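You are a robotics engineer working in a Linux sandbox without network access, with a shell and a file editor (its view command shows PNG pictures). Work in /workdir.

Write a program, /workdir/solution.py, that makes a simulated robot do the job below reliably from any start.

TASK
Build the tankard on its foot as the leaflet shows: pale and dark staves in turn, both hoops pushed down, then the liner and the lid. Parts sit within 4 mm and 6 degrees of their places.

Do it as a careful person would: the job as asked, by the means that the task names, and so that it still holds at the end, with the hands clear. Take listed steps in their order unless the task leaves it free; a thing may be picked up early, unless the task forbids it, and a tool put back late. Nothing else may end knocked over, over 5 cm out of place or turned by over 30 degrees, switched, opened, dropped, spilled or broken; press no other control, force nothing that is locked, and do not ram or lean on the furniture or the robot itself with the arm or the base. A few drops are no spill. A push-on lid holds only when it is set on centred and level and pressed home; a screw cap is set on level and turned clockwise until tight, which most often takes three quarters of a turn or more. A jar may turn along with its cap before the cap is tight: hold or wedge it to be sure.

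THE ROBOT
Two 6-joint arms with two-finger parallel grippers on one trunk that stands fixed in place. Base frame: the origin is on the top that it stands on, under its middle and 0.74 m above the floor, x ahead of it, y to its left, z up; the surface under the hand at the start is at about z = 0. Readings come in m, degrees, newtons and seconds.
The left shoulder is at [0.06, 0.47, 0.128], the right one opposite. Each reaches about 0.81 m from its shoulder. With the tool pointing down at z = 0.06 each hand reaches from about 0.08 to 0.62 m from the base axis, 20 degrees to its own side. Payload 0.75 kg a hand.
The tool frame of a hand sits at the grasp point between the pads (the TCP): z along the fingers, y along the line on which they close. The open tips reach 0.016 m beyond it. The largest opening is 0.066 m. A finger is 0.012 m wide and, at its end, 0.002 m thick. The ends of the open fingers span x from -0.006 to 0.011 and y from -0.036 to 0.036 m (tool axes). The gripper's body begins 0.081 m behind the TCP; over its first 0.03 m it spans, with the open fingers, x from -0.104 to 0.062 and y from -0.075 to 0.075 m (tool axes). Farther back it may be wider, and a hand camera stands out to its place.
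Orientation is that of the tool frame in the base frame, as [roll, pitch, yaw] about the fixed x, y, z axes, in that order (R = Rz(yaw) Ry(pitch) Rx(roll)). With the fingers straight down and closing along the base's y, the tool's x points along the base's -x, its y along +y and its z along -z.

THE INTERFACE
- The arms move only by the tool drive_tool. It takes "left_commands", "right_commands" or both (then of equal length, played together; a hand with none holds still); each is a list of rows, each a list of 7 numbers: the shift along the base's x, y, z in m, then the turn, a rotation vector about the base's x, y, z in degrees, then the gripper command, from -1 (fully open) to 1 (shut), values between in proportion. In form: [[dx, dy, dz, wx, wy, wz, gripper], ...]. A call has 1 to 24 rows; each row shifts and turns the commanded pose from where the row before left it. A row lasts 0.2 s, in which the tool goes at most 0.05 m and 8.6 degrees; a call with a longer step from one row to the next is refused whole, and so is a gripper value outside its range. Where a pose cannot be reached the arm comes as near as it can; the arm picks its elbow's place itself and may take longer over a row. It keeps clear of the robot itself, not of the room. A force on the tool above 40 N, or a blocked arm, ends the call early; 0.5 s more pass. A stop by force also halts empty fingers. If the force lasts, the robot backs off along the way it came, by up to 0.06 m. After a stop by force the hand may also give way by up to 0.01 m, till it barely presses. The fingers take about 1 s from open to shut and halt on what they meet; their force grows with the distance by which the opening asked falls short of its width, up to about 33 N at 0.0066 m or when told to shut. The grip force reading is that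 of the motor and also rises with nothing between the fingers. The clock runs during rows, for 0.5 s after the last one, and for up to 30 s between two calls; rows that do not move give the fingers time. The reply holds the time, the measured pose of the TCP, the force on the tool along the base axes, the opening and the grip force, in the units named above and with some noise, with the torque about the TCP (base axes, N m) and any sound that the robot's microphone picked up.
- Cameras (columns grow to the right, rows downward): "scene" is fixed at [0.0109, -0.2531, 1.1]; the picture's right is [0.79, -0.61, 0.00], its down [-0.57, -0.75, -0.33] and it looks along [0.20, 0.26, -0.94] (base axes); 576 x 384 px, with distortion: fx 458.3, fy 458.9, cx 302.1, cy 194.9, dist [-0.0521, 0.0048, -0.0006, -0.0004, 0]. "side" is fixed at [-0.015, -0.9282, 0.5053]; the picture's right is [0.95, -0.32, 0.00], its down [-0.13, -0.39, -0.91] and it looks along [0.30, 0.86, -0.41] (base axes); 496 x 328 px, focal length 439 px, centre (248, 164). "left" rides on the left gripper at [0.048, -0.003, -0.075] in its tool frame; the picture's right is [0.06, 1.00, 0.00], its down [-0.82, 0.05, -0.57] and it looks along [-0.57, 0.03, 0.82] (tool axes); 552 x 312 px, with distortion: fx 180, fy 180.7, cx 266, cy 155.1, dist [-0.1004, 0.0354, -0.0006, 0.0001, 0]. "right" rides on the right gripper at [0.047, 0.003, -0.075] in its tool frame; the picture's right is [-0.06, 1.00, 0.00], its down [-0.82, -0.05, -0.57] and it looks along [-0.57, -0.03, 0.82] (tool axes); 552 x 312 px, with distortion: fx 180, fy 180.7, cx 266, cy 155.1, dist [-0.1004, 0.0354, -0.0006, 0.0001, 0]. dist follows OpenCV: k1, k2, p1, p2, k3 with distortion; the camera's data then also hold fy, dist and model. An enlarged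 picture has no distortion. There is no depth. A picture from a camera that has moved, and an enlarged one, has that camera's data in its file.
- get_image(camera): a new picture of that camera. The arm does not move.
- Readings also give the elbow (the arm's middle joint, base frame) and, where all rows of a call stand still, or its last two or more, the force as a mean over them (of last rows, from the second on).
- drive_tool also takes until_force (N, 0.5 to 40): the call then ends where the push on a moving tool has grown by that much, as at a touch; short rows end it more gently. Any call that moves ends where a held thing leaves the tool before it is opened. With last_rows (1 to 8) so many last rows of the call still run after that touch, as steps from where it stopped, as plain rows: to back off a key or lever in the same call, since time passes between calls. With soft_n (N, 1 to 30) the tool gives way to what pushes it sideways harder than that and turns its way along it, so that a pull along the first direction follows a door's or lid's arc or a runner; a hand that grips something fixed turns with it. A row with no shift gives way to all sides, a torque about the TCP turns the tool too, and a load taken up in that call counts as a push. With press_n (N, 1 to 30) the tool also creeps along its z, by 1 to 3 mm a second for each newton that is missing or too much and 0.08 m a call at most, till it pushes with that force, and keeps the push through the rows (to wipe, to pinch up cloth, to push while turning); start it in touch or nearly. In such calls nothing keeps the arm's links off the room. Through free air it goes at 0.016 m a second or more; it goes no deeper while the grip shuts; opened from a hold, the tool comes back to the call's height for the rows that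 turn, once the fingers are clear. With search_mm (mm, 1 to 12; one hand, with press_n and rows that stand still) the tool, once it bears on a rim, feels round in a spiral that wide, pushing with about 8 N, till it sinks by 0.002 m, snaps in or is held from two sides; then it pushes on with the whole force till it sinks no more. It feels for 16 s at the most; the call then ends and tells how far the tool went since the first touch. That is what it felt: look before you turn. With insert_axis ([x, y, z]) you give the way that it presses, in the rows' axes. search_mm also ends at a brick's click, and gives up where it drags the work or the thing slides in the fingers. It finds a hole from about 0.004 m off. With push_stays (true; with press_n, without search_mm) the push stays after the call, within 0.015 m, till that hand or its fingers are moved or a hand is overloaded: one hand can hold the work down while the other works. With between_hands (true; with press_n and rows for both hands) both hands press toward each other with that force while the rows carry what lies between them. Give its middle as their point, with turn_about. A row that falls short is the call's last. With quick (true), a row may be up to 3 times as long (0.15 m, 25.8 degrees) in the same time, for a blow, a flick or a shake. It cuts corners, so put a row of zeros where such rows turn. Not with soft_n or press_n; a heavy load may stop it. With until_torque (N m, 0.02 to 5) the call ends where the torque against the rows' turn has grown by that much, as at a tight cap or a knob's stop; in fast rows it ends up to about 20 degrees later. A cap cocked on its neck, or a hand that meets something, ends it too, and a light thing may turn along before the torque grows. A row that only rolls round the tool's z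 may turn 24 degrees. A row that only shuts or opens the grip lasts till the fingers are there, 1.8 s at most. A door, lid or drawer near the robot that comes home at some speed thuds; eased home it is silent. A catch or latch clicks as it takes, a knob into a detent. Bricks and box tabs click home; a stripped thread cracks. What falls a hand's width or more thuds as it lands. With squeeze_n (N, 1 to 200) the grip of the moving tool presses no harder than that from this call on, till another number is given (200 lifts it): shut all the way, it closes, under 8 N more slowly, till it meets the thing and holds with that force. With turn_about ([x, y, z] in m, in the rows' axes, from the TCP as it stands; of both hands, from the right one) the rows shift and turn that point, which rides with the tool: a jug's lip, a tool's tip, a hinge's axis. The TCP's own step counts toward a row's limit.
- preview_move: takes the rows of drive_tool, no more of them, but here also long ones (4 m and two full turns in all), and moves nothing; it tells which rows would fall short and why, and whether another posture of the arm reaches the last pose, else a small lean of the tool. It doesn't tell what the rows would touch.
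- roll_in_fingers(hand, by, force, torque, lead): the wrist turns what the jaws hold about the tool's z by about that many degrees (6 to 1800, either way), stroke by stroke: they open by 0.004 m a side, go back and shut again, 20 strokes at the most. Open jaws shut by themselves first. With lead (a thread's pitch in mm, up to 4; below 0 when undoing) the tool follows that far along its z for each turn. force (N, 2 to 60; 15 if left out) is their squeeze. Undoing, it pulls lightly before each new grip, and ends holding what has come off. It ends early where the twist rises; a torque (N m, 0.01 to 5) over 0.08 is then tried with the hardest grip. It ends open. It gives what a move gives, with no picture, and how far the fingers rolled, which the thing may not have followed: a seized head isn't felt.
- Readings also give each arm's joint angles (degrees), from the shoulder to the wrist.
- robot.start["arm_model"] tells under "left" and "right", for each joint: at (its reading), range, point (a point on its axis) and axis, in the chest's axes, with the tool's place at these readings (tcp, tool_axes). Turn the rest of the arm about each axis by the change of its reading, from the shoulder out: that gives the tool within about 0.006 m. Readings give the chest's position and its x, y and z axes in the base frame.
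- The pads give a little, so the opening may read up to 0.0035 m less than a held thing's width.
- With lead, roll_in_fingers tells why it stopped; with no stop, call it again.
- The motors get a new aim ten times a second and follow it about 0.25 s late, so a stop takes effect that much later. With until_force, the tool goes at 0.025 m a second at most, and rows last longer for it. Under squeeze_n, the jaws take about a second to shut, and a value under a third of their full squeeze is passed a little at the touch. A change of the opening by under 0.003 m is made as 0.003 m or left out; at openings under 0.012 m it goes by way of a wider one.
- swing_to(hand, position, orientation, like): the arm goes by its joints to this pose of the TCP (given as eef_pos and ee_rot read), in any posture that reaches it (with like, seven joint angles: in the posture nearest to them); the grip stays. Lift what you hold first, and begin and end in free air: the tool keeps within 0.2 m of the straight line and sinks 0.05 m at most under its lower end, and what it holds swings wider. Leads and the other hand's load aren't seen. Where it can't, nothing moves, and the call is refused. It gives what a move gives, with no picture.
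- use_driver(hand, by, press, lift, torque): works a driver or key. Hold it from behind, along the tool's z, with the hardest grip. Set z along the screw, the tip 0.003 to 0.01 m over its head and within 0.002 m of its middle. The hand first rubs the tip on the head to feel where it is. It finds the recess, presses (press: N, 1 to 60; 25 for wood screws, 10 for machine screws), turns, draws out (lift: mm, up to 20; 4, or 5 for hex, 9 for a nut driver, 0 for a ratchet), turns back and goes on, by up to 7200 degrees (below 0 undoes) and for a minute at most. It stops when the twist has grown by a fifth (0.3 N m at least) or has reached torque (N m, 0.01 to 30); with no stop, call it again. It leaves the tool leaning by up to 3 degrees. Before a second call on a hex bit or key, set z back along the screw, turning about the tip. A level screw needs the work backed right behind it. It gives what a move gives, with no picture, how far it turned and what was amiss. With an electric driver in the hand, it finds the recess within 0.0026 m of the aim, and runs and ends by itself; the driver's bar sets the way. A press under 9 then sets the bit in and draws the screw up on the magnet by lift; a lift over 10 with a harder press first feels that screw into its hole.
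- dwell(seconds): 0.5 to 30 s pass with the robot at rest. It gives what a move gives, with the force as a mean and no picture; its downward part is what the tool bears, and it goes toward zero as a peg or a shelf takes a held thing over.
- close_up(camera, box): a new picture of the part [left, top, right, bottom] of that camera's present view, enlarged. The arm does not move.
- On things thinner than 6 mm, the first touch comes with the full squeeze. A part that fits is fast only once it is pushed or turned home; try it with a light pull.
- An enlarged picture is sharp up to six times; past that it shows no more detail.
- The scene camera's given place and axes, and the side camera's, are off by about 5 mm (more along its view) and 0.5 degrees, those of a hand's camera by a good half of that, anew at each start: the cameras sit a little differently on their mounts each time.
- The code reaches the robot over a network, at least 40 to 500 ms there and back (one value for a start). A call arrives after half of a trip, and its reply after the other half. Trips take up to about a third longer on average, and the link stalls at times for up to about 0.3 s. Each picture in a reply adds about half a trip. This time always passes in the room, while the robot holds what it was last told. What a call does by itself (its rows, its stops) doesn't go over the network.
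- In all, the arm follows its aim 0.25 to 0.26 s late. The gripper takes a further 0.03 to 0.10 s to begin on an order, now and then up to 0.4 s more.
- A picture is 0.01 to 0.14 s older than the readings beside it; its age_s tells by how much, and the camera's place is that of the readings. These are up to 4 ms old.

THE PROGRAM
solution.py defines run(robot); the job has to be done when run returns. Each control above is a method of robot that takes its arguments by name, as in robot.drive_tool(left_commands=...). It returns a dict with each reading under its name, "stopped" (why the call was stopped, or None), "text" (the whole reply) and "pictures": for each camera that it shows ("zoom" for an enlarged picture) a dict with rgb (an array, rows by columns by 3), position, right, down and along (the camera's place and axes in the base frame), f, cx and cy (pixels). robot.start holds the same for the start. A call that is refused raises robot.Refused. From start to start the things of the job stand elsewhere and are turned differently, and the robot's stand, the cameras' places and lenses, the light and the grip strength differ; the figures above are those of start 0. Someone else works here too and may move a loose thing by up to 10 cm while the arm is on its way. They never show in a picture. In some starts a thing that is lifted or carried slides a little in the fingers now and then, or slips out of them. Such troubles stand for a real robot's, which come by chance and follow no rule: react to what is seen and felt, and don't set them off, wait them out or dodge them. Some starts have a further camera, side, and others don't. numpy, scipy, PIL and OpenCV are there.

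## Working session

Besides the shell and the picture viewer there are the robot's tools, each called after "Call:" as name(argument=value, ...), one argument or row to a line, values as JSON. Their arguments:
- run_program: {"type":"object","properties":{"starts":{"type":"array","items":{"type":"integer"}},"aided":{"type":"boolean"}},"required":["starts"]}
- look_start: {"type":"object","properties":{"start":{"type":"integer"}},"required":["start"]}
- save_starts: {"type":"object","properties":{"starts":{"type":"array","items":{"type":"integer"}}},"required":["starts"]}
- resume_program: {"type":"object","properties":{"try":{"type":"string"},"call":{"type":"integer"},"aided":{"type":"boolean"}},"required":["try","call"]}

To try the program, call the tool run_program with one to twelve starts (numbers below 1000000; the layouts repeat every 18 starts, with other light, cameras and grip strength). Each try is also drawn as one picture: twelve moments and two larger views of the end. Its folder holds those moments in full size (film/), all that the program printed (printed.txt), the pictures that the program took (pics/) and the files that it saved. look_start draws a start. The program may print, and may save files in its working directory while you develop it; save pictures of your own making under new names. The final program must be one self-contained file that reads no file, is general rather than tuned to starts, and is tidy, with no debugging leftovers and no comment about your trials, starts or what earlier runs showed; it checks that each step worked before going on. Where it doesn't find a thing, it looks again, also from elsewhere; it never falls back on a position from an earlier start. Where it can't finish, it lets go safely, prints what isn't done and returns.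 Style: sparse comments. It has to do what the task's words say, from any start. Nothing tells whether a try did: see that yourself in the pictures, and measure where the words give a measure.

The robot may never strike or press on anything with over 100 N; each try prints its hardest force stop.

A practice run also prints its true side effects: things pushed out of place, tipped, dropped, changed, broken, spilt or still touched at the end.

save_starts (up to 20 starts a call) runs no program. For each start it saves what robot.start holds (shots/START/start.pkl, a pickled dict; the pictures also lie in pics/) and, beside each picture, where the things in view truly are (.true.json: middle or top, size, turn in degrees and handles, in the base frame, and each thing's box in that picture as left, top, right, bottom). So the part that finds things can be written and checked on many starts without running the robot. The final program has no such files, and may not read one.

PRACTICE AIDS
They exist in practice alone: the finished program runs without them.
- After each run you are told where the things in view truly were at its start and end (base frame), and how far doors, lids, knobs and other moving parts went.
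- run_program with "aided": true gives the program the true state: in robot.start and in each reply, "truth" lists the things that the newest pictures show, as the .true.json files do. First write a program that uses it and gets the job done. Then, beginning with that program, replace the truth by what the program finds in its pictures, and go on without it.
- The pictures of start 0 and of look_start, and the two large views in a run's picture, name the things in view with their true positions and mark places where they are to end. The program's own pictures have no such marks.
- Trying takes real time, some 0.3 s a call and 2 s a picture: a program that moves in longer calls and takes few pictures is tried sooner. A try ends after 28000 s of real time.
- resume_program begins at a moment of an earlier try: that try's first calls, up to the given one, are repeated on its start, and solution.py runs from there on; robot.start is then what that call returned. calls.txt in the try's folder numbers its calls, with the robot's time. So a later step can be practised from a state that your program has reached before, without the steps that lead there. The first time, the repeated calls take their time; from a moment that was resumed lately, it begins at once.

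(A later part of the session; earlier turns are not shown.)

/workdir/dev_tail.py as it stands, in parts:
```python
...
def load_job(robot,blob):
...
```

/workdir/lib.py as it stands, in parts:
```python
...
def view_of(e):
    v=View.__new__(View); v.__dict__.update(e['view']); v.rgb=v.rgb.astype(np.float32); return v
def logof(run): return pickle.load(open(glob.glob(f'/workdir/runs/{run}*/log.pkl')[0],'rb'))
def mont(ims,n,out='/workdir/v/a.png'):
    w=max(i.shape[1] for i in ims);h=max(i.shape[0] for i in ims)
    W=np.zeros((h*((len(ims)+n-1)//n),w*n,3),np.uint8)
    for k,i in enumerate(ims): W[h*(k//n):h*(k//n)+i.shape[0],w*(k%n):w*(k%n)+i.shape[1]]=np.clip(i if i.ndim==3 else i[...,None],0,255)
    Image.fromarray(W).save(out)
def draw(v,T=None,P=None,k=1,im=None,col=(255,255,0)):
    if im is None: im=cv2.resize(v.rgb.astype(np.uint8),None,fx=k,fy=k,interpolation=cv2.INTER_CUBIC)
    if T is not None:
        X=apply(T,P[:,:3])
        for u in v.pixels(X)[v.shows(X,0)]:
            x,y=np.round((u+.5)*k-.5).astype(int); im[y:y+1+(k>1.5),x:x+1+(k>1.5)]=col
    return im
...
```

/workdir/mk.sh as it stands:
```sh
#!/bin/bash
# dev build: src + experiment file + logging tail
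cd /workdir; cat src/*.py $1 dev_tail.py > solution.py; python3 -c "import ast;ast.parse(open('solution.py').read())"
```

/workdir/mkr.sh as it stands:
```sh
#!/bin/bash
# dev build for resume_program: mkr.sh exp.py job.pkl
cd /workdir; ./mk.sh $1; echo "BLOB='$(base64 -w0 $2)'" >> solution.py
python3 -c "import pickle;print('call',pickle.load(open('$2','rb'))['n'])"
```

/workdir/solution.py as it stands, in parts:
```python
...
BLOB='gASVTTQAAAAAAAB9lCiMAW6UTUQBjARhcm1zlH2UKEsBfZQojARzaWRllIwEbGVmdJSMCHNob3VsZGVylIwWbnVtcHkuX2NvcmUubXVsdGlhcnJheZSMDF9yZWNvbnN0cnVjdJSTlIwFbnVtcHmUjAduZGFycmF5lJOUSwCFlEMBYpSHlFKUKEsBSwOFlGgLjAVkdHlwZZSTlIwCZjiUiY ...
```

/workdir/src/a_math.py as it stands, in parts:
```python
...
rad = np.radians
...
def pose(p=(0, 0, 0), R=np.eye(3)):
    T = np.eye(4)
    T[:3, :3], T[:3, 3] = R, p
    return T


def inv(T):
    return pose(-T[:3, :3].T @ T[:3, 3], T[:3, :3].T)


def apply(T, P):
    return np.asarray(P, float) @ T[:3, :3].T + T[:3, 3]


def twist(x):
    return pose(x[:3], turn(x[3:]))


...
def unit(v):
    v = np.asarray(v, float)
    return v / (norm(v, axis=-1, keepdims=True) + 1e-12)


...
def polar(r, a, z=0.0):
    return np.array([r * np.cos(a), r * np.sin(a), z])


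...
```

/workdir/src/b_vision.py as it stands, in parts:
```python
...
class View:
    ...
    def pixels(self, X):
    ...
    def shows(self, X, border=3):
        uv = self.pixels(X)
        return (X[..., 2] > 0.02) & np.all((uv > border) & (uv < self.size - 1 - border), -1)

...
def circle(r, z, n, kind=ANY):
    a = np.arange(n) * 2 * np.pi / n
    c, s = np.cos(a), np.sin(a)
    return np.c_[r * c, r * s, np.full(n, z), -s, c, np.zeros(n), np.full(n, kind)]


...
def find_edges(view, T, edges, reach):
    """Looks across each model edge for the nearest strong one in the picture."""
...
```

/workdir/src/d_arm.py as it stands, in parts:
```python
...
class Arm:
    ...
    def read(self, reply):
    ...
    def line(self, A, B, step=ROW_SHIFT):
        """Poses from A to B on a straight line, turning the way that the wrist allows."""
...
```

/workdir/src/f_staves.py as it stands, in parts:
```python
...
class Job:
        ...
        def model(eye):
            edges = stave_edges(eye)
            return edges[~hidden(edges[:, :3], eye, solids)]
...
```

View /workdir/v/a.png

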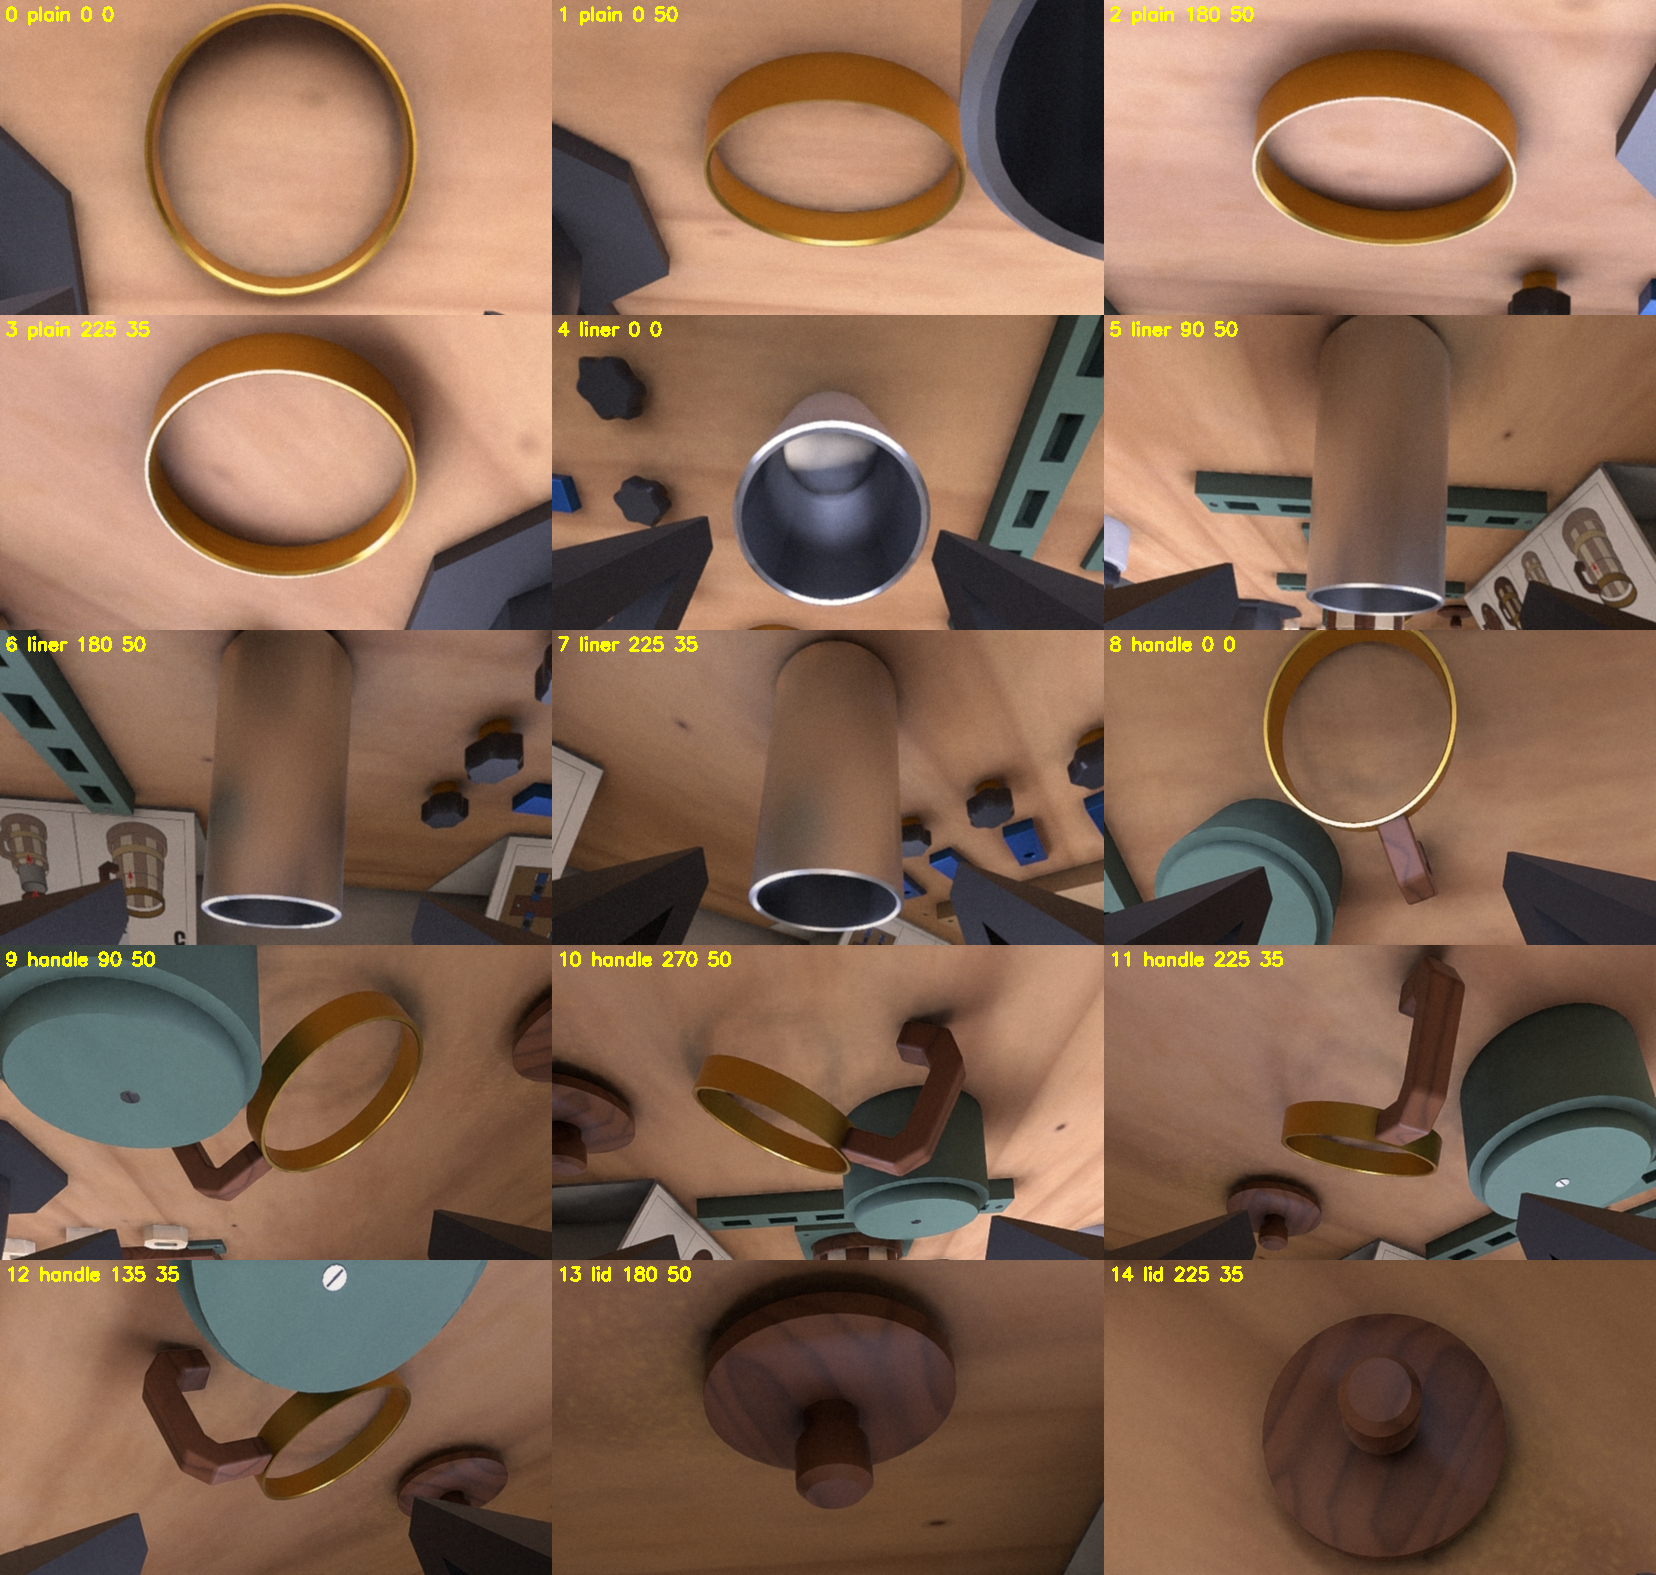

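View /workdir/v/b.png

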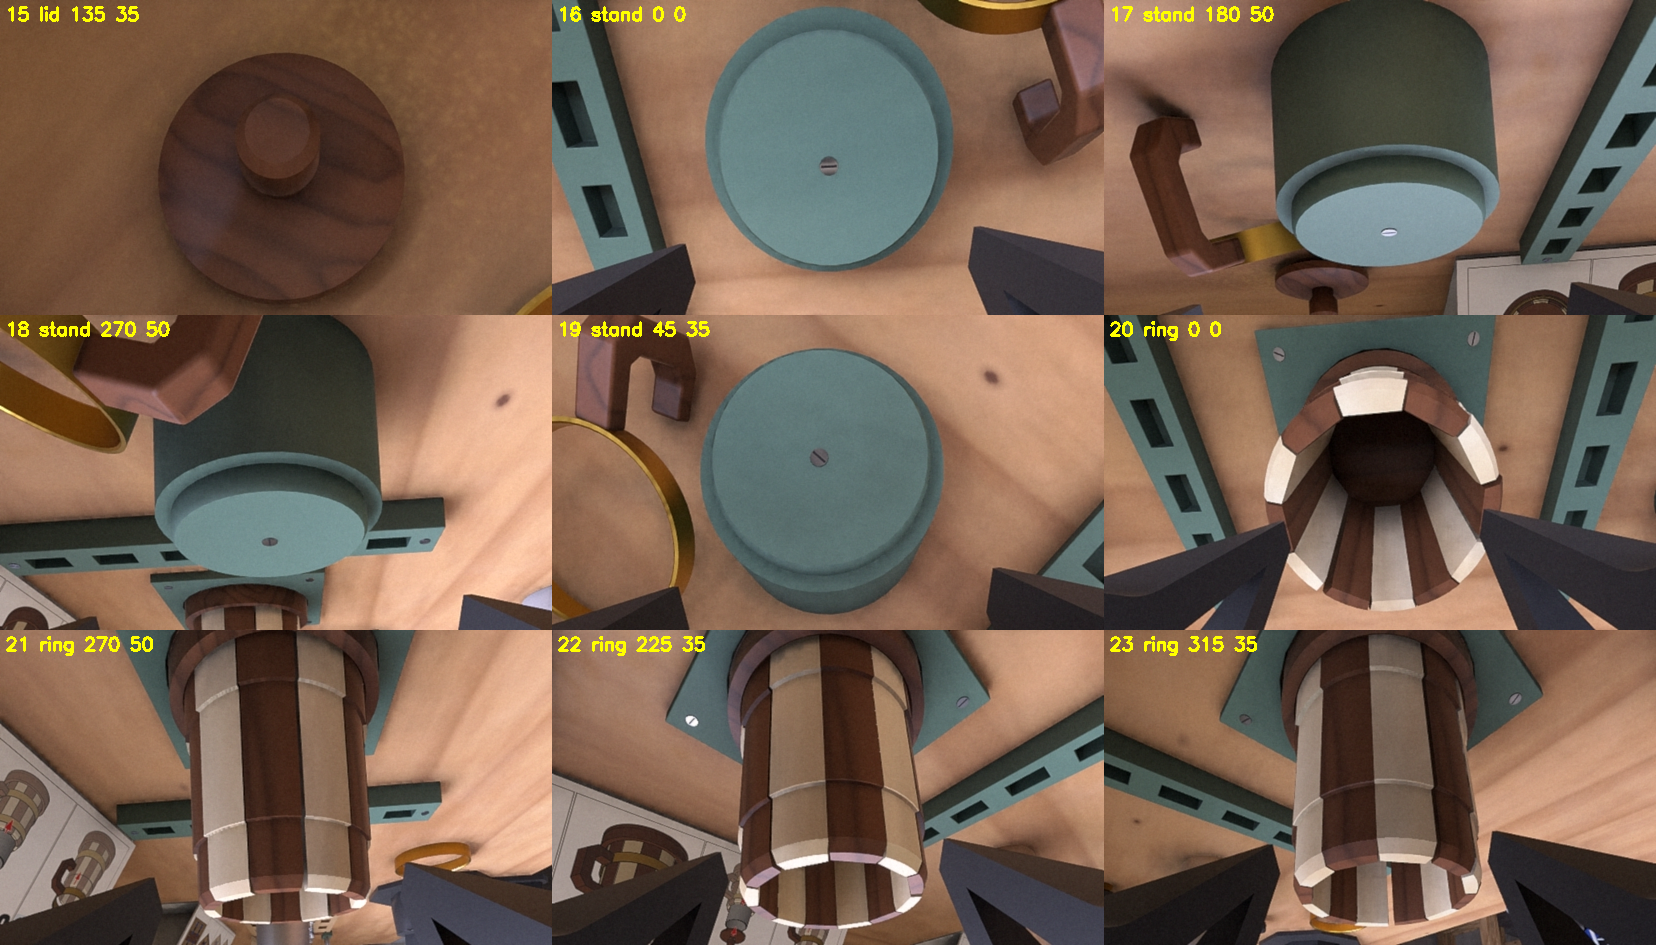

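Call:
run_program(
  starts=[2,3,4,5,8,10,12,13],
)

```text
start 2: the program ran to its end; ended at 606 s after 339 calls; force stops 0; side effects: none; picture: runs/015_start2/film.png
truly, at the start (base frame, m): pale stave middle [0.263, 0.105, 0.067], turned -180.0 degrees; pale stave middle [0.308, 0.105, 0.067], turned -180.0 degrees; pale stave middle [0.353, 0.105, 0.067], turned -180.0 degrees; pale stave middle [0.398, 0.105, 0.067], turned -180.0 degrees; pale stave middle [0.443, 0.105, 0.067], turned -180.0 degrees; pale stave middle [0.488, 0.105, 0.067], turned -180.0 degrees; dark stave middle [0.262, -0.185, 0.067], turned 0.0 degrees; dark stave middle [0.307, -0.185, 0.067], turned 0.0 degrees; dark stave middle [0.352, -0.185, 0.067], turned 0.0 degrees; dark stave middle [0.397, -0.185, 0.067], turned 0.0 degrees; dark stave middle [0.442, -0.185, 0.067], turned 0.0 degrees; dark stave middle [0.487, -0.185, 0.067], turned 0.0 degrees; plain hoop middle [0.255, 0.264, 0.008], turned -172.0 degrees; handle hoop middle [0.217, -0.345, 0.016], turned -12.0 degrees; steel liner middle [0.39, 0.242, 0.064], turned 67.0 degrees; tankard lid middle [0.472, -0.375, 0.022], turned -37.0 degrees
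truly, at the end (base frame, m): pale stave middle [0.349, -0.004, 0.071], turned -150.0 degrees; pale stave middle [0.328, -0.042, 0.071], turned -89.0 degrees; pale stave middle [0.35, -0.077, 0.071], turned -28.0 degrees; pale stave middle [0.392, -0.075, 0.071], turned 30.0 degrees; pale stave middle [0.412, -0.038, 0.071], turned 91.0 degrees; pale stave middle [0.39, -0.003, 0.071], turned 150.0 degrees; dark stave middle [0.333, -0.022, 0.071], turned -120.0 degrees; dark stave middle [0.335, -0.062, 0.071], turned -59.0 degrees; dark stave middle [0.371, -0.081, 0.071], turned 1.0 degrees; dark stave middle [0.407, -0.06, 0.071], turned 60.0 degrees; dark stave middle [0.37, 0.002, 0.071], turned -180.0 degrees; dark stave middle [0.405, -0.018, 0.071], turned 120.0 degrees; plain hoop middle [0.255, 0.264, 0.008], turned -172.0 degrees; handle hoop middle [0.217, -0.345, 0.016], turned -12.0 degrees; steel liner middle [0.39, 0.242, 0.064], turned 67.0 degrees; tankard lid middle [0.472, -0.375, 0.022], turned -37.0 degrees

start 3: the program ran to its end; ended at 612 s after 346 calls; force stops 0; side effects: none; picture: runs/015_start3/film.png
truly, at the start (base frame, m): pale stave middle [0.262, 0.155, 0.067], turned -180.0 degrees; pale stave middle [0.307, 0.155, 0.067], turned -180.0 degrees; pale stave middle [0.352, 0.155, 0.067], turned -180.0 degrees; pale stave middle [0.397, 0.155, 0.067], turned -180.0 degrees; pale stave middle [0.442, 0.155, 0.067], turned -180.0 degrees; pale stave middle [0.487, 0.155, 0.067], turned -180.0 degrees; dark stave middle [0.263, -0.134, 0.067], turned 0.0 degrees; dark stave middle [0.308, -0.134, 0.067], turned 0.0 degrees; dark stave middle [0.353, -0.134, 0.067], turned 0.0 degrees; dark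 stave middle [0.398, -0.134, 0.067], turned 0.0 degrees; dark stave middle [0.443, -0.134, 0.067], turned 0.0 degrees; dark stave middle [0.488, -0.134, 0.067], turned 0.0 degrees; plain hoop middle [0.154, 0.057, 0.008], turned -82.0 degrees; handle hoop middle [0.136, -0.19, 0.016], turned -96.0 degrees; steel liner middle [0.464, 0.265, 0.064], turned -108.0 degrees; tankard lid middle [0.551, -0.29, 0.022], turned 86.0 degrees
truly, at the end (base frame, m): pale stave middle [0.349, 0.046, 0.071], turned -151.0 degrees; pale stave middle [0.328, 0.008, 0.071], turned -89.0 degrees; pale stave middle [0.351, -0.027, 0.071], turned -29.0 degrees; pale stave middle [0.391, -0.026, 0.071], turned 31.0 degrees; pale stave middle [0.411, 0.01, 0.071], turned 90.0 degrees; pale stave middle [0.391, 0.046, 0.071], turned 150.0 degrees; dark stave middle [0.333, 0.03, 0.071], turned -121.0 degrees; dark stave middle [0.335, -0.013, 0.071], turned -60.0 degrees; dark stave middle [0.371, -0.032, 0.071], turned 1.0 degrees; dark stave middle [0.406, -0.011, 0.071], turned 61.0 degrees; dark stave middle [0.37, 0.051, 0.071], turned 180.0 degrees; dark stave middle [0.406, 0.031, 0.071], turned 120.0 degrees; plain hoop middle [0.154, 0.057, 0.008], turned -82.0 degrees; handle hoop middle [0.136, -0.19, 0.016], turned -96.0 degrees; steel liner middle [0.464, 0.265, 0.064], turned -108.0 degrees; tankard lid middle [0.551, -0.29, 0.022], turned 86.0 degrees

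start 4: the program ran to its end; ended at 548 s after 320 calls; force stops 0; side effects: none; picture: runs/015_start4/film.png
truly, at the start (base frame, m): pale stave middle [0.212, 0.105, 0.067], turned -180.0 degrees; pale stave middle [0.257, 0.105, 0.067], turned -180.0 degrees; pale stave middle [0.302, 0.105, 0.067], turned -180.0 degrees; pale stave middle [0.347, 0.105, 0.067], turned -180.0 degrees; pale stave middle [0.392, 0.105, 0.067], turned -180.0 degrees; pale stave middle [0.437, 0.105, 0.067], turned -180.0 degrees; dark stave middle [0.213, -0.184, 0.067], turned 0.0 degrees; dark stave middle [0.258, -0.184, 0.067], turned 0.0 degrees; dark stave middle [0.303, -0.184, 0.067], turned 0.0 degrees; dark stave middle [0.348, -0.184, 0.067], turned 0.0 degrees; dark stave middle [0.393, -0.184, 0.067], turned 0.0 degrees; dark stave middle [0.438, -0.184, 0.067], turned 0.0 degrees; plain hoop middle [0.207, 0.264, 0.008], turned 51.0 degrees; handle hoop middle [0.009, -0.293, 0.016], turned 36.0 degrees; steel liner middle [0.515, 0.275, 0.064], turned -138.0 degrees; tankard lid middle [0.417, -0.34, 0.022], turned -140.0 degrees
truly, at the end (base frame, m): pale stave middle [0.3, -0.004, 0.071], turned -150.0 degrees; pale stave middle [0.279, -0.041, 0.071], turned -90.0 degrees; pale stave middle [0.3, -0.076, 0.071], turned -29.0 degrees; pale stave middle [0.342, -0.076, 0.071], turned 31.0 degrees; pale stave middle [0.362, -0.038, 0.071], turned 91.0 degrees; pale stave middle [0.34, -0.003, 0.071], turned 151.0 degrees; dark stave middle [0.284, -0.019, 0.071], turned -120.0 degrees; dark stave middle [0.285, -0.061, 0.071], turned -59.0 degrees; dark stave middle [0.32, -0.082, 0.071], turned 1.0 degrees; dark stave middle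 [0.357, -0.058, 0.071], turned 61.0 degrees; dark stave middle [0.32, 0.002, 0.071], turned -179.0 degrees; dark stave middle [0.355, -0.018, 0.071], turned 121.0 degrees; plain hoop middle [0.207, 0.264, 0.008], turned 51.0 degrees; handle hoop middle [0.009, -0.293, 0.016], turned 36.0 degrees; steel liner middle [0.515, 0.275, 0.064], turned -138.0 degrees; tankard lid middle [0.417, -0.34, 0.022], turned -140.0 degrees

start 5: the program ran to its end; ended at 787 s after 409 calls; force stops 0; side effects: none; picture: runs/015_start5/film.png
truly, at the start (base frame, m): pale stave middle [0.262, 0.155, 0.067], turned -180.0 degrees; pale stave middle [0.307, 0.155, 0.067], turned -180.0 degrees; pale stave middle [0.352, 0.155, 0.067], turned -180.0 degrees; pale stave middle [0.397, 0.155, 0.067], turned -180.0 degrees; pale stave middle [0.442, 0.155, 0.067], turned -180.0 degrees; pale stave middle [0.487, 0.155, 0.067], turned -180.0 degrees; dark stave middle [0.263, -0.134, 0.067], turned 0.0 degrees; dark stave middle [0.308, -0.134, 0.067], turned 0.0 degrees; dark stave middle [0.353, -0.134, 0.067], turned 0.0 degrees; dark stave middle [0.398, -0.134, 0.067], turned 0.0 degrees; dark stave middle [0.443, -0.134, 0.067], turned 0.0 degrees; dark stave middle [0.488, -0.134, 0.067], turned 0.0 degrees; plain hoop middle [0.163, 0.057, 0.008], turned -83.0 degrees; handle hoop middle [0.085, -0.165, 0.016], turned -53.0 degrees; steel liner middle [0.089, 0.19, 0.064], turned -109.0 degrees; tankard lid middle [0.435, -0.274, 0.022], turned -46.0 degrees
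truly, at the end (base frame, m): pale stave middle [0.35, 0.046, 0.071], turned -151.0 degrees; pale stave middle [0.328, 0.007, 0.071], turned -88.0 degrees; pale stave middle [0.35, -0.027, 0.071], turned -29.0 degrees; pale stave middle [0.391, -0.026, 0.071], turned 31.0 degrees; pale stave middle [0.412, 0.011, 0.071], turned 91.0 degrees; pale stave middle [0.391, 0.046, 0.071], turned 150.0 degrees; dark stave middle [0.333, 0.028, 0.071], turned -119.0 degrees; dark stave middle [0.335, -0.013, 0.071], turned -58.0 degrees; dark stave middle [0.371, -0.032, 0.071], turned 1.0 degrees; dark stave middle [0.407, -0.01, 0.071], turned 60.0 degrees; dark stave middle [0.37, 0.051, 0.071], turned 180.0 degrees; dark stave middle [0.406, 0.031, 0.071], turned 121.0 degrees; plain hoop middle [0.163, 0.057, 0.008], turned -83.0 degrees; handle hoop middle [0.085, -0.165, 0.016], turned -53.0 degrees; steel liner middle [0.089, 0.19, 0.064], turned -109.0 degrees; tankard lid middle [0.435, -0.274, 0.022], turned -46.0 degrees

start 8: the program ran to its end; ended at 722 s after 381 calls; force stops 0; side effects: none; picture: runs/015_start8/film.png
truly, at the start (base frame, m): pale stave middle [0.262, 0.155, 0.067], turned -180.0 degrees; pale stave middle [0.307, 0.155, 0.067], turned -180.0 degrees; pale stave middle [0.352, 0.155, 0.067], turned -180.0 degrees; pale stave middle [0.397, 0.155, 0.067], turned -180.0 degrees; pale stave middle [0.442, 0.155, 0.067], turned -180.0 degrees; pale stave middle [0.487, 0.155, 0.067], turned -180.0 degrees; dark stave middle [0.263, -0.134, 0.067], turned 0.0 degrees; dark stave middle [0.308, -0.134, 0.067], turned 0.0 degrees; dark stave middle [0.353, -0.134, 0.067], turned 0.0 degrees; dark stave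 middle [0.398, -0.134, 0.067], turned 0.0 degrees; dark stave middle [0.443, -0.134, 0.067], turned 0.0 degrees; dark stave middle [0.488, -0.134, 0.067], turned 0.0 degrees; plain hoop middle [0.341, 0.265, 0.008], turned -67.0 degrees; handle hoop middle [0.315, -0.252, 0.041], turned -180.0 degrees; steel liner middle [0.535, 0.325, 0.064], turned 128.0 degrees; tankard lid middle [0.481, -0.279, 0.022], turned -97.0 degrees
truly, at the end (base frame, m): pale stave middle [0.351, 0.048, 0.071], turned -151.0 degrees; pale stave middle [0.328, 0.007, 0.071], turned -86.0 degrees; pale stave middle [0.351, -0.027, 0.071], turned -27.0 degrees; pale stave middle [0.392, -0.025, 0.071], turned 30.0 degrees; pale stave middle [0.412, 0.011, 0.071], turned 90.0 degrees; pale stave middle [0.391, 0.046, 0.071], turned 149.0 degrees; dark stave middle [0.333, 0.029, 0.071], turned -120.0 degrees; dark stave middle [0.335, -0.013, 0.071], turned -56.0 degrees; dark stave middle [0.371, -0.031, 0.071], turned 3.0 degrees; dark stave middle [0.406, -0.009, 0.071], turned 60.0 degrees; dark stave middle [0.371, 0.052, 0.071], turned 179.0 degrees; dark stave middle [0.406, 0.031, 0.071], turned 120.0 degrees; plain hoop middle [0.341, 0.265, 0.008], turned -67.0 degrees; handle hoop middle [0.315, -0.252, 0.041], turned -180.0 degrees; steel liner middle [0.535, 0.325, 0.064], turned 128.0 degrees; tankard lid middle [0.481, -0.279, 0.022], turned -97.0 degrees

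start 10: the program ran to its end; ended at 626 s after 360 calls; force stops 0; side effects: none; picture: runs/015_start10/film.png
truly, at the start (base frame, m): pale stave middle [0.263, 0.105, 0.067], turned -180.0 degrees; pale stave middle [0.308, 0.105, 0.067], turned -180.0 degrees; pale stave middle [0.353, 0.105, 0.067], turned -180.0 degrees; pale stave middle [0.398, 0.105, 0.067], turned -180.0 degrees; pale stave middle [0.443, 0.105, 0.067], turned -180.0 degrees; pale stave middle [0.488, 0.105, 0.067], turned -180.0 degrees; dark stave middle [0.262, -0.185, 0.067], turned 0.0 degrees; dark stave middle [0.307, -0.185, 0.067], turned 0.0 degrees; dark stave middle [0.352, -0.185, 0.067], turned 0.0 degrees; dark stave middle [0.397, -0.185, 0.067], turned 0.0 degrees; dark stave middle [0.442, -0.185, 0.067], turned 0.0 degrees; dark stave middle [0.487, -0.185, 0.067], turned 0.0 degrees; plain hoop middle [0.38, 0.216, 0.008], turned 117.0 degrees; handle hoop middle [0.315, -0.302, 0.041], turned -180.0 degrees; steel liner middle [0.18, 0.028, 0.064], turned 44.0 degrees; tankard lid middle [0.535, -0.321, 0.022], turned 122.0 degrees
truly, at the end (base frame, m): pale stave middle [0.349, -0.003, 0.071], turned -150.0 degrees; pale stave middle [0.328, -0.043, 0.071], turned -88.0 degrees; pale stave middle [0.35, -0.077, 0.071], turned -28.0 degrees; pale stave middle [0.391, -0.076, 0.071], turned 30.0 degrees; pale stave middle [0.411, -0.038, 0.071], turned 90.0 degrees; pale stave middle [0.39, -0.003, 0.071], turned 150.0 degrees; dark stave middle [0.333, -0.022, 0.071], turned -120.0 degrees; dark stave middle [0.334, -0.063, 0.071], turned -58.0 degrees; dark stave middle [0.371, -0.081, 0.071], turned 1.0 degrees; dark stave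 middle [0.406, -0.06, 0.071], turned 60.0 degrees; dark stave middle [0.369, 0.002, 0.071], turned 180.0 degrees; dark stave middle [0.405, -0.018, 0.071], turned 120.0 degrees; plain hoop middle [0.38, 0.216, 0.008], turned 117.0 degrees; handle hoop middle [0.315, -0.302, 0.041], turned -180.0 degrees; steel liner middle [0.18, 0.028, 0.064], turned 44.0 degrees; tankard lid middle [0.535, -0.321, 0.022], turned 122.0 degrees

start 12: the program ran to its end; ended at 569 s after 333 calls; force stops 0; side effects: none; picture: runs/015_start12/film.png
truly, at the start (base frame, m): pale stave middle [0.263, 0.155, 0.067], turned -180.0 degrees; pale stave middle [0.308, 0.155, 0.067], turned -180.0 degrees; pale stave middle [0.353, 0.155, 0.067], turned -180.0 degrees; pale stave middle [0.398, 0.155, 0.067], turned -180.0 degrees; pale stave middle [0.443, 0.155, 0.067], turned -180.0 degrees; pale stave middle [0.488, 0.155, 0.067], turned -180.0 degrees; dark stave middle [0.262, -0.135, 0.067], turned 0.0 degrees; dark stave middle [0.307, -0.135, 0.067], turned 0.0 degrees; dark stave middle [0.352, -0.135, 0.067], turned 0.0 degrees; dark stave middle [0.397, -0.135, 0.067], turned 0.0 degrees; dark stave middle [0.442, -0.135, 0.067], turned 0.0 degrees; dark stave middle [0.487, -0.135, 0.067], turned 0.0 degrees; plain hoop middle [0.437, 0.282, 0.008], turned 114.0 degrees; handle hoop middle [0.22, -0.262, 0.016], turned -50.0 degrees; steel liner middle [0.573, 0.294, 0.064], turned -142.0 degrees; tankard lid middle [0.553, -0.304, 0.022], turned -141.0 degrees
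truly, at the end (base frame, m): pale stave middle [0.349, 0.046, 0.071], turned -151.0 degrees; pale stave middle [0.329, 0.008, 0.071], turned -89.0 degrees; pale stave middle [0.35, -0.026, 0.071], turned -29.0 degrees; pale stave middle [0.391, -0.025, 0.071], turned 30.0 degrees; pale stave middle [0.411, 0.011, 0.071], turned 92.0 degrees; pale stave middle [0.391, 0.046, 0.071], turned 150.0 degrees; dark stave middle [0.334, 0.03, 0.071], turned -120.0 degrees; dark stave middle [0.335, -0.012, 0.071], turned -59.0 degrees; dark stave middle [0.371, -0.031, 0.071], turned 1.0 degrees; dark stave middle [0.406, -0.01, 0.071], turned 59.0 degrees; dark stave middle [0.37, 0.052, 0.071], turned -180.0 degrees; dark stave middle [0.406, 0.032, 0.071], turned 121.0 degrees; plain hoop middle [0.437, 0.282, 0.008], turned 114.0 degrees; handle hoop middle [0.22, -0.262, 0.016], turned -50.0 degrees; steel liner middle [0.573, 0.294, 0.064], turned -142.0 degrees; tankard lid middle [0.553, -0.304, 0.022], turned -141.0 degrees

start 13: the program ran to its end; ended at 542 s after 289 calls; force stops 0; side effects: none; picture: runs/015_start13/film.png
truly, at the start (base frame, m): pale stave middle [0.163, 0.155, 0.067], turned -180.0 degrees; pale stave middle [0.208, 0.155, 0.067], turned -180.0 degrees; pale stave middle [0.253, 0.155, 0.067], turned -180.0 degrees; pale stave middle [0.298, 0.155, 0.067], turned -180.0 degrees; pale stave middle [0.343, 0.155, 0.067], turned -180.0 degrees; pale stave middle [0.388, 0.155, 0.067], turned -180.0 degrees; dark stave middle [0.162, -0.135, 0.067], turned 0.0 degrees; dark stave middle [0.207, -0.135, 0.067], turned 0.0 degrees; dark stave middle [0.252, -0.135, 0.067], turned 0.0 degrees; dark stave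 middle [0.297, -0.135, 0.067], turned 0.0 degrees; dark stave middle [0.342, -0.135, 0.067], turned 0.0 degrees; dark stave middle [0.387, -0.135, 0.067], turned 0.0 degrees; plain hoop middle [0.16, 0.298, 0.008], turned -144.0 degrees; handle hoop middle [0.367, -0.352, 0.036], turned -170.0 degrees; steel liner middle [0.335, 0.309, 0.064], turned -59.0 degrees; tankard lid middle [0.389, -0.257, 0.022], turned 164.0 degrees
truly, at the end (base frame, m): pale stave middle [0.25, 0.046, 0.071], turned -151.0 degrees; pale stave middle [0.228, 0.007, 0.071], turned -89.0 degrees; pale stave middle [0.251, -0.028, 0.071], turned -28.0 degrees; pale stave middle [0.292, -0.026, 0.071], turned 30.0 degrees; pale stave middle [0.312, 0.011, 0.071], turned 90.0 degrees; pale stave middle [0.291, 0.046, 0.071], turned 150.0 degrees; dark stave middle [0.234, 0.029, 0.071], turned -120.0 degrees; dark stave middle [0.235, -0.014, 0.071], turned -58.0 degrees; dark stave middle [0.272, -0.032, 0.071], turned 2.0 degrees; dark stave middle [0.307, -0.01, 0.071], turned 61.0 degrees; dark stave middle [0.271, 0.051, 0.071], turned 179.0 degrees; dark stave middle [0.306, 0.031, 0.071], turned 120.0 degrees; plain hoop middle [0.16, 0.298, 0.008], turned -144.0 degrees; handle hoop middle [0.367, -0.352, 0.036], turned -170.0 degrees; steel liner middle [0.335, 0.309, 0.064], turned -59.0 degrees; tankard lid middle [0.389, -0.257, 0.022], turned 164.0 degrees
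```

```bash
cd /workdir; head -12 /tmp/load.txt; ls -la --time-style=full-iso runs/015*/log.txt | cut -c30-; grep -E 'STOP|TEXT|TROUBLE|Trace' runs/015*/log.txt | cut -c1-400
```

```text
21:33:44 0.01 0.04 0.07 4/131 2971
21:34:14 0.14 0.07 0.07 1/147 3020
21:34:44 0.73 0.22 0.12 1/168 3056
21:35:14 0.56 0.23 0.13 2/167 3059
21:35:44 0.76 0.31 0.16 2/167 3063
21:36:14 0.54 0.29 0.16 2/167 3066
21:36:44 0.38 0.28 0.16 2/167 3069
21:37:14 0.30 0.27 0.16 2/167 3072
21:37:44 0.18 0.24 0.15 1/167 3075
21:38:14 0.32 0.27 0.16 1/168 3079
21:38:44 0.34 0.27 0.17 1/168 3082
21:39:14 0.21 0.25 0.16 1/168 3085
0 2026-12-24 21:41:24.584742020 +0000 runs/015_start10/log.txt
1 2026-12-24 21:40:37.871146338 +0000 runs/015_start12/log.txt
6 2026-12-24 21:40:18.468268540 +0000 runs/015_start13/log.txt
8 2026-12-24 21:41:19.261229533 +0000 runs/015_start2/log.txt
4 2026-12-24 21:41:12.539503705 +0000 runs/015_start3/log.txt
7 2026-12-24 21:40:30.758332541 +0000 runs/015_start4/log.txt
4 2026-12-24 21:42:50.247362631 +0000 runs/015_start5/log.txt
4 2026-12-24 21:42:15.710180768 +0000 runs/015_start8/log.txt
```

```bash
cd /workdir
python3 - <<'E'
import re,glob,numpy as np
np.set_printoptions(precision=1,suppress=True,linewidth=200)
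for f in sorted(glob.glob('/workdir/runs/015*/log.txt')):
    L=open(f).read().split('\n'); prev=''; H=[];ent=0;S=[];W=[];sh=[];fx=[]
    for l in L:
        w=l.split(' ')
        if len(w)<2: continue
        v=[np.array(x.split(),float) for x in re.findall(r'\[([-\d. e]+)\]',l)[1:]] if w[1] in('stave','seat','fix') else None
        if w[1]=='stave' and prev in('width','entry'): H.append(v[0]); sh.append(float(w[3])); ent+=prev=='entry'
        if w[1]=='stave' and prev=='seat': S.append(last)
        if w[1]=='seat': last=v[0]
        if w[1]=='width': W.append(float(w[2]))
        if w[1]=='fix': fx.append(v[0])
        if w[1] in('width','seat','entry','stave'): prev=w[1]
    print(f[18:26],'hand',np.abs(H).max(0),'share',min(sh),'retries',ent,'seat',np.abs(S).max(0),'w',min(W),max(W),'fix',np.abs(fx[10:]).max(0))
E
```

```text
start10/ hand [1.9 1.6 2.  1.  0.6 0.8] share 0.71 retries 2 seat [1.6 3.2 1.4] w 7.8 7.8 fix [0.6 0.7 0.9 0.1 0.2 0.2]
start12/ hand [1.4 2.  0.9 0.9 0.6 1.5] share 0.77 retries 0 seat [1.1 1.9 0.9] w 7.7 7.7 fix [0.7 0.9 0.8 0.1 0.1 0.1]
start13/ hand [1.7 1.7 1.  2.1 0.3 1.9] share 0.77 retries 0 seat [1.3 1.7 1.3] w 7.8 7.8 fix [1.  1.3 0.6 0.2 0.2 0.2]
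start2/l hand [1.3 1.1 1.  0.4 0.5 1.6] share 0.69 retries 0 seat [1.9 3.4 1.1] w 7.8 7.8 fix [0.8 0.5 0.7 0.1 0.1 0.1]
start3/l hand [1.6 2.2 1.9 1.9 0.4 1.4] share 0.73 retries 0 seat [1.6 3.  2.7] w 7.8 7.8 fix [0.8 0.6 1.1 0.2 0.2 0.1]
start4/l hand [0.8 1.1 2.4 0.7 0.4 1. ] share 0.69 retries 0 seat [1.3 2.  2.5] w 7.8 7.8 fix [0.8 1.8 1.3 0.2 0.3 0.2]
start5/l hand [1.2 3.1 1.3 1.4 0.5 1.7] share 0.74 retries 1 seat [2.  2.1 1.4] w 7.8 7.8 fix [2.2 1.1 1.4 0.3 0.3 0.2]
start8/l hand [0.9 2.4 2.5 1.1 0.7 1.1] share 0.75 retries 1 seat [1.5 2.7 1.6] w 7.6 7.6 fix [1.1 0.8 1.2 0.2 0.2 0.2]
```

```bash
cd /workdir; cat > shape.py <<'E'
exec(open('/workdir/lib.py').read())
from scipy.optimize import least_squares
def silhouette(r0,z0,r1,z1,eye,n):
    """the two outline lines of a cone frustum"""
    k=(r1-r0)/(z1-z0); d=np.hypot(*eye[:2]); c=(r0+k*(eye[2]-z0))/d
    if abs(c)>=1: return np.zeros((0,7))
    a=np.arctan2(eye[1],eye[0]); g=np.arccos(c)
    return np.vstack([line(polar(r0,a+s*g,z0),polar(r1,a+s*g,z1),n) for s in (1,-1)])
def bundle(es,model,p,T0,sp,reaches=(7,5,3,2),prior=(.002,.5)):
    """model(p,eye)->edges,mask"""
    p=np.array(p,float); n=len(p); x=np.zeros(n+6+6*len(es)); sp=np.broadcast_to(sp,n)
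    views=[view_of(e) for e in es]
    def Ts(x): return [twist(x[n+6+6*i:n+12+6*i])@inv(e['cam'])@T0@twist(x[n:n+6]) for i,e in enumerate(es)]
    sig=np.r_[sp,[.005]*3,[rad(3)]*3,np.tile(np.r_[[prior[0]]*3,[rad(prior[1])]*3],len(es))]
    for reach in reaches:
        obs=[]
        for v,T in zip(views,Ts(x)):
            eye=inv(T)[:3,3]; E,m=model(p+x[:n],eye); m=m&v.shows(apply(T,E[:,:3]))
            uv,nn,ok=find_edges(v,T,E[m],reach); obs.append((eye,np.where(m)[0][ok],uv[ok],nn[ok]))
        def res(y):
            y=y*sig
            return np.concatenate([((v.pixels(apply(T,model(p+y[:n],eye)[0][i,:3]))-uv)*nn).sum(1) for v,T,(eye,i,uv,nn) in zip(views,Ts(y),obs)]+[y/sig*.5])
        x=least_squares(res,x/sig,loss='cauchy',f_scale=max(.5,reach/4),max_nfev=12).x*sig
    r=res(x/sig); print('p',(p+x[:n])*1e3,'pose',x[n:n+6]*[1e3,1e3,1e3,57,57,57],'med',np.median(np.abs(r)))
    ims=[]
    for v,T in zip(views,Ts(x)):
        E,m=model(p+x[:n],inv(T)[:3,3]); ims.append(draw(v,T,E[m],1.6,col=(0,255,255)))
    return p+x[:n],ims
def facing(E,eye,normal_r,normal_z):
    a=unit(E[:,:2]); nrm=np.c_[a*normal_r,np.full(len(E),normal_z)]
    return ((eye-E[:,:3])*nrm).sum(1)>0
E
cat > t6.py <<'E'
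exec(open('/workdir/shape.py').read())
L=logof('014')
def hoop(p,eye):
    R,r1,r2,h,c=p
    top=circle(R,h,90); top2=circle(r1,h,90); ch=circle(r2,h-c,90); bo=circle(R,0.0002,90); bi=circle(r2,c,90)
    E=np.vstack([top,top2,ch,bo,bi]); one=np.ones(90,bool)
    m=np.r_[one,one&False,facing(ch,eye,-1,0),facing(bo,eye,1,0),facing(bi,eye,-1,0)]
    return E,m
p,ims=bundle(L[0:4],hoop,[.0495,.048,.0465,.016,.0025],pose([-0.201,0.326,0]),[.001,.001,.001,.001,.001])
def liner(p,eye):
    R,r2,h,c=p
    top=circle(R,h,90); ch=circle(r2,h-c,90); bo=circle(R,0.002,90); s=silhouette(R,.005,R,h-.003,eye,30)
    E=np.vstack([top,ch,bo,s]); one=np.ones(90,bool)
    return E,np.r_[one,facing(ch,eye,-1,0),facing(bo,eye,1,0),np.ones(len(s),bool)]
p,i2=bundle(L[4:8],liner,[.0338,.031,.127,.0025],pose([0.009,0.284,0]),.001)
mont(ims+i2,2)
E
python3 t6.py
```

```text
p [48.43 48.   47.   16.06  1.54] pose [ 1.01 -0.87  0.74 -0.1  -0.46  0.07] med 0.338856082251631
p [ 33.34  30.19 121.32  -0.46] pose [-1.72  0.53  8.37  0.01  0.81  4.13] med 0.2422023862317123
```

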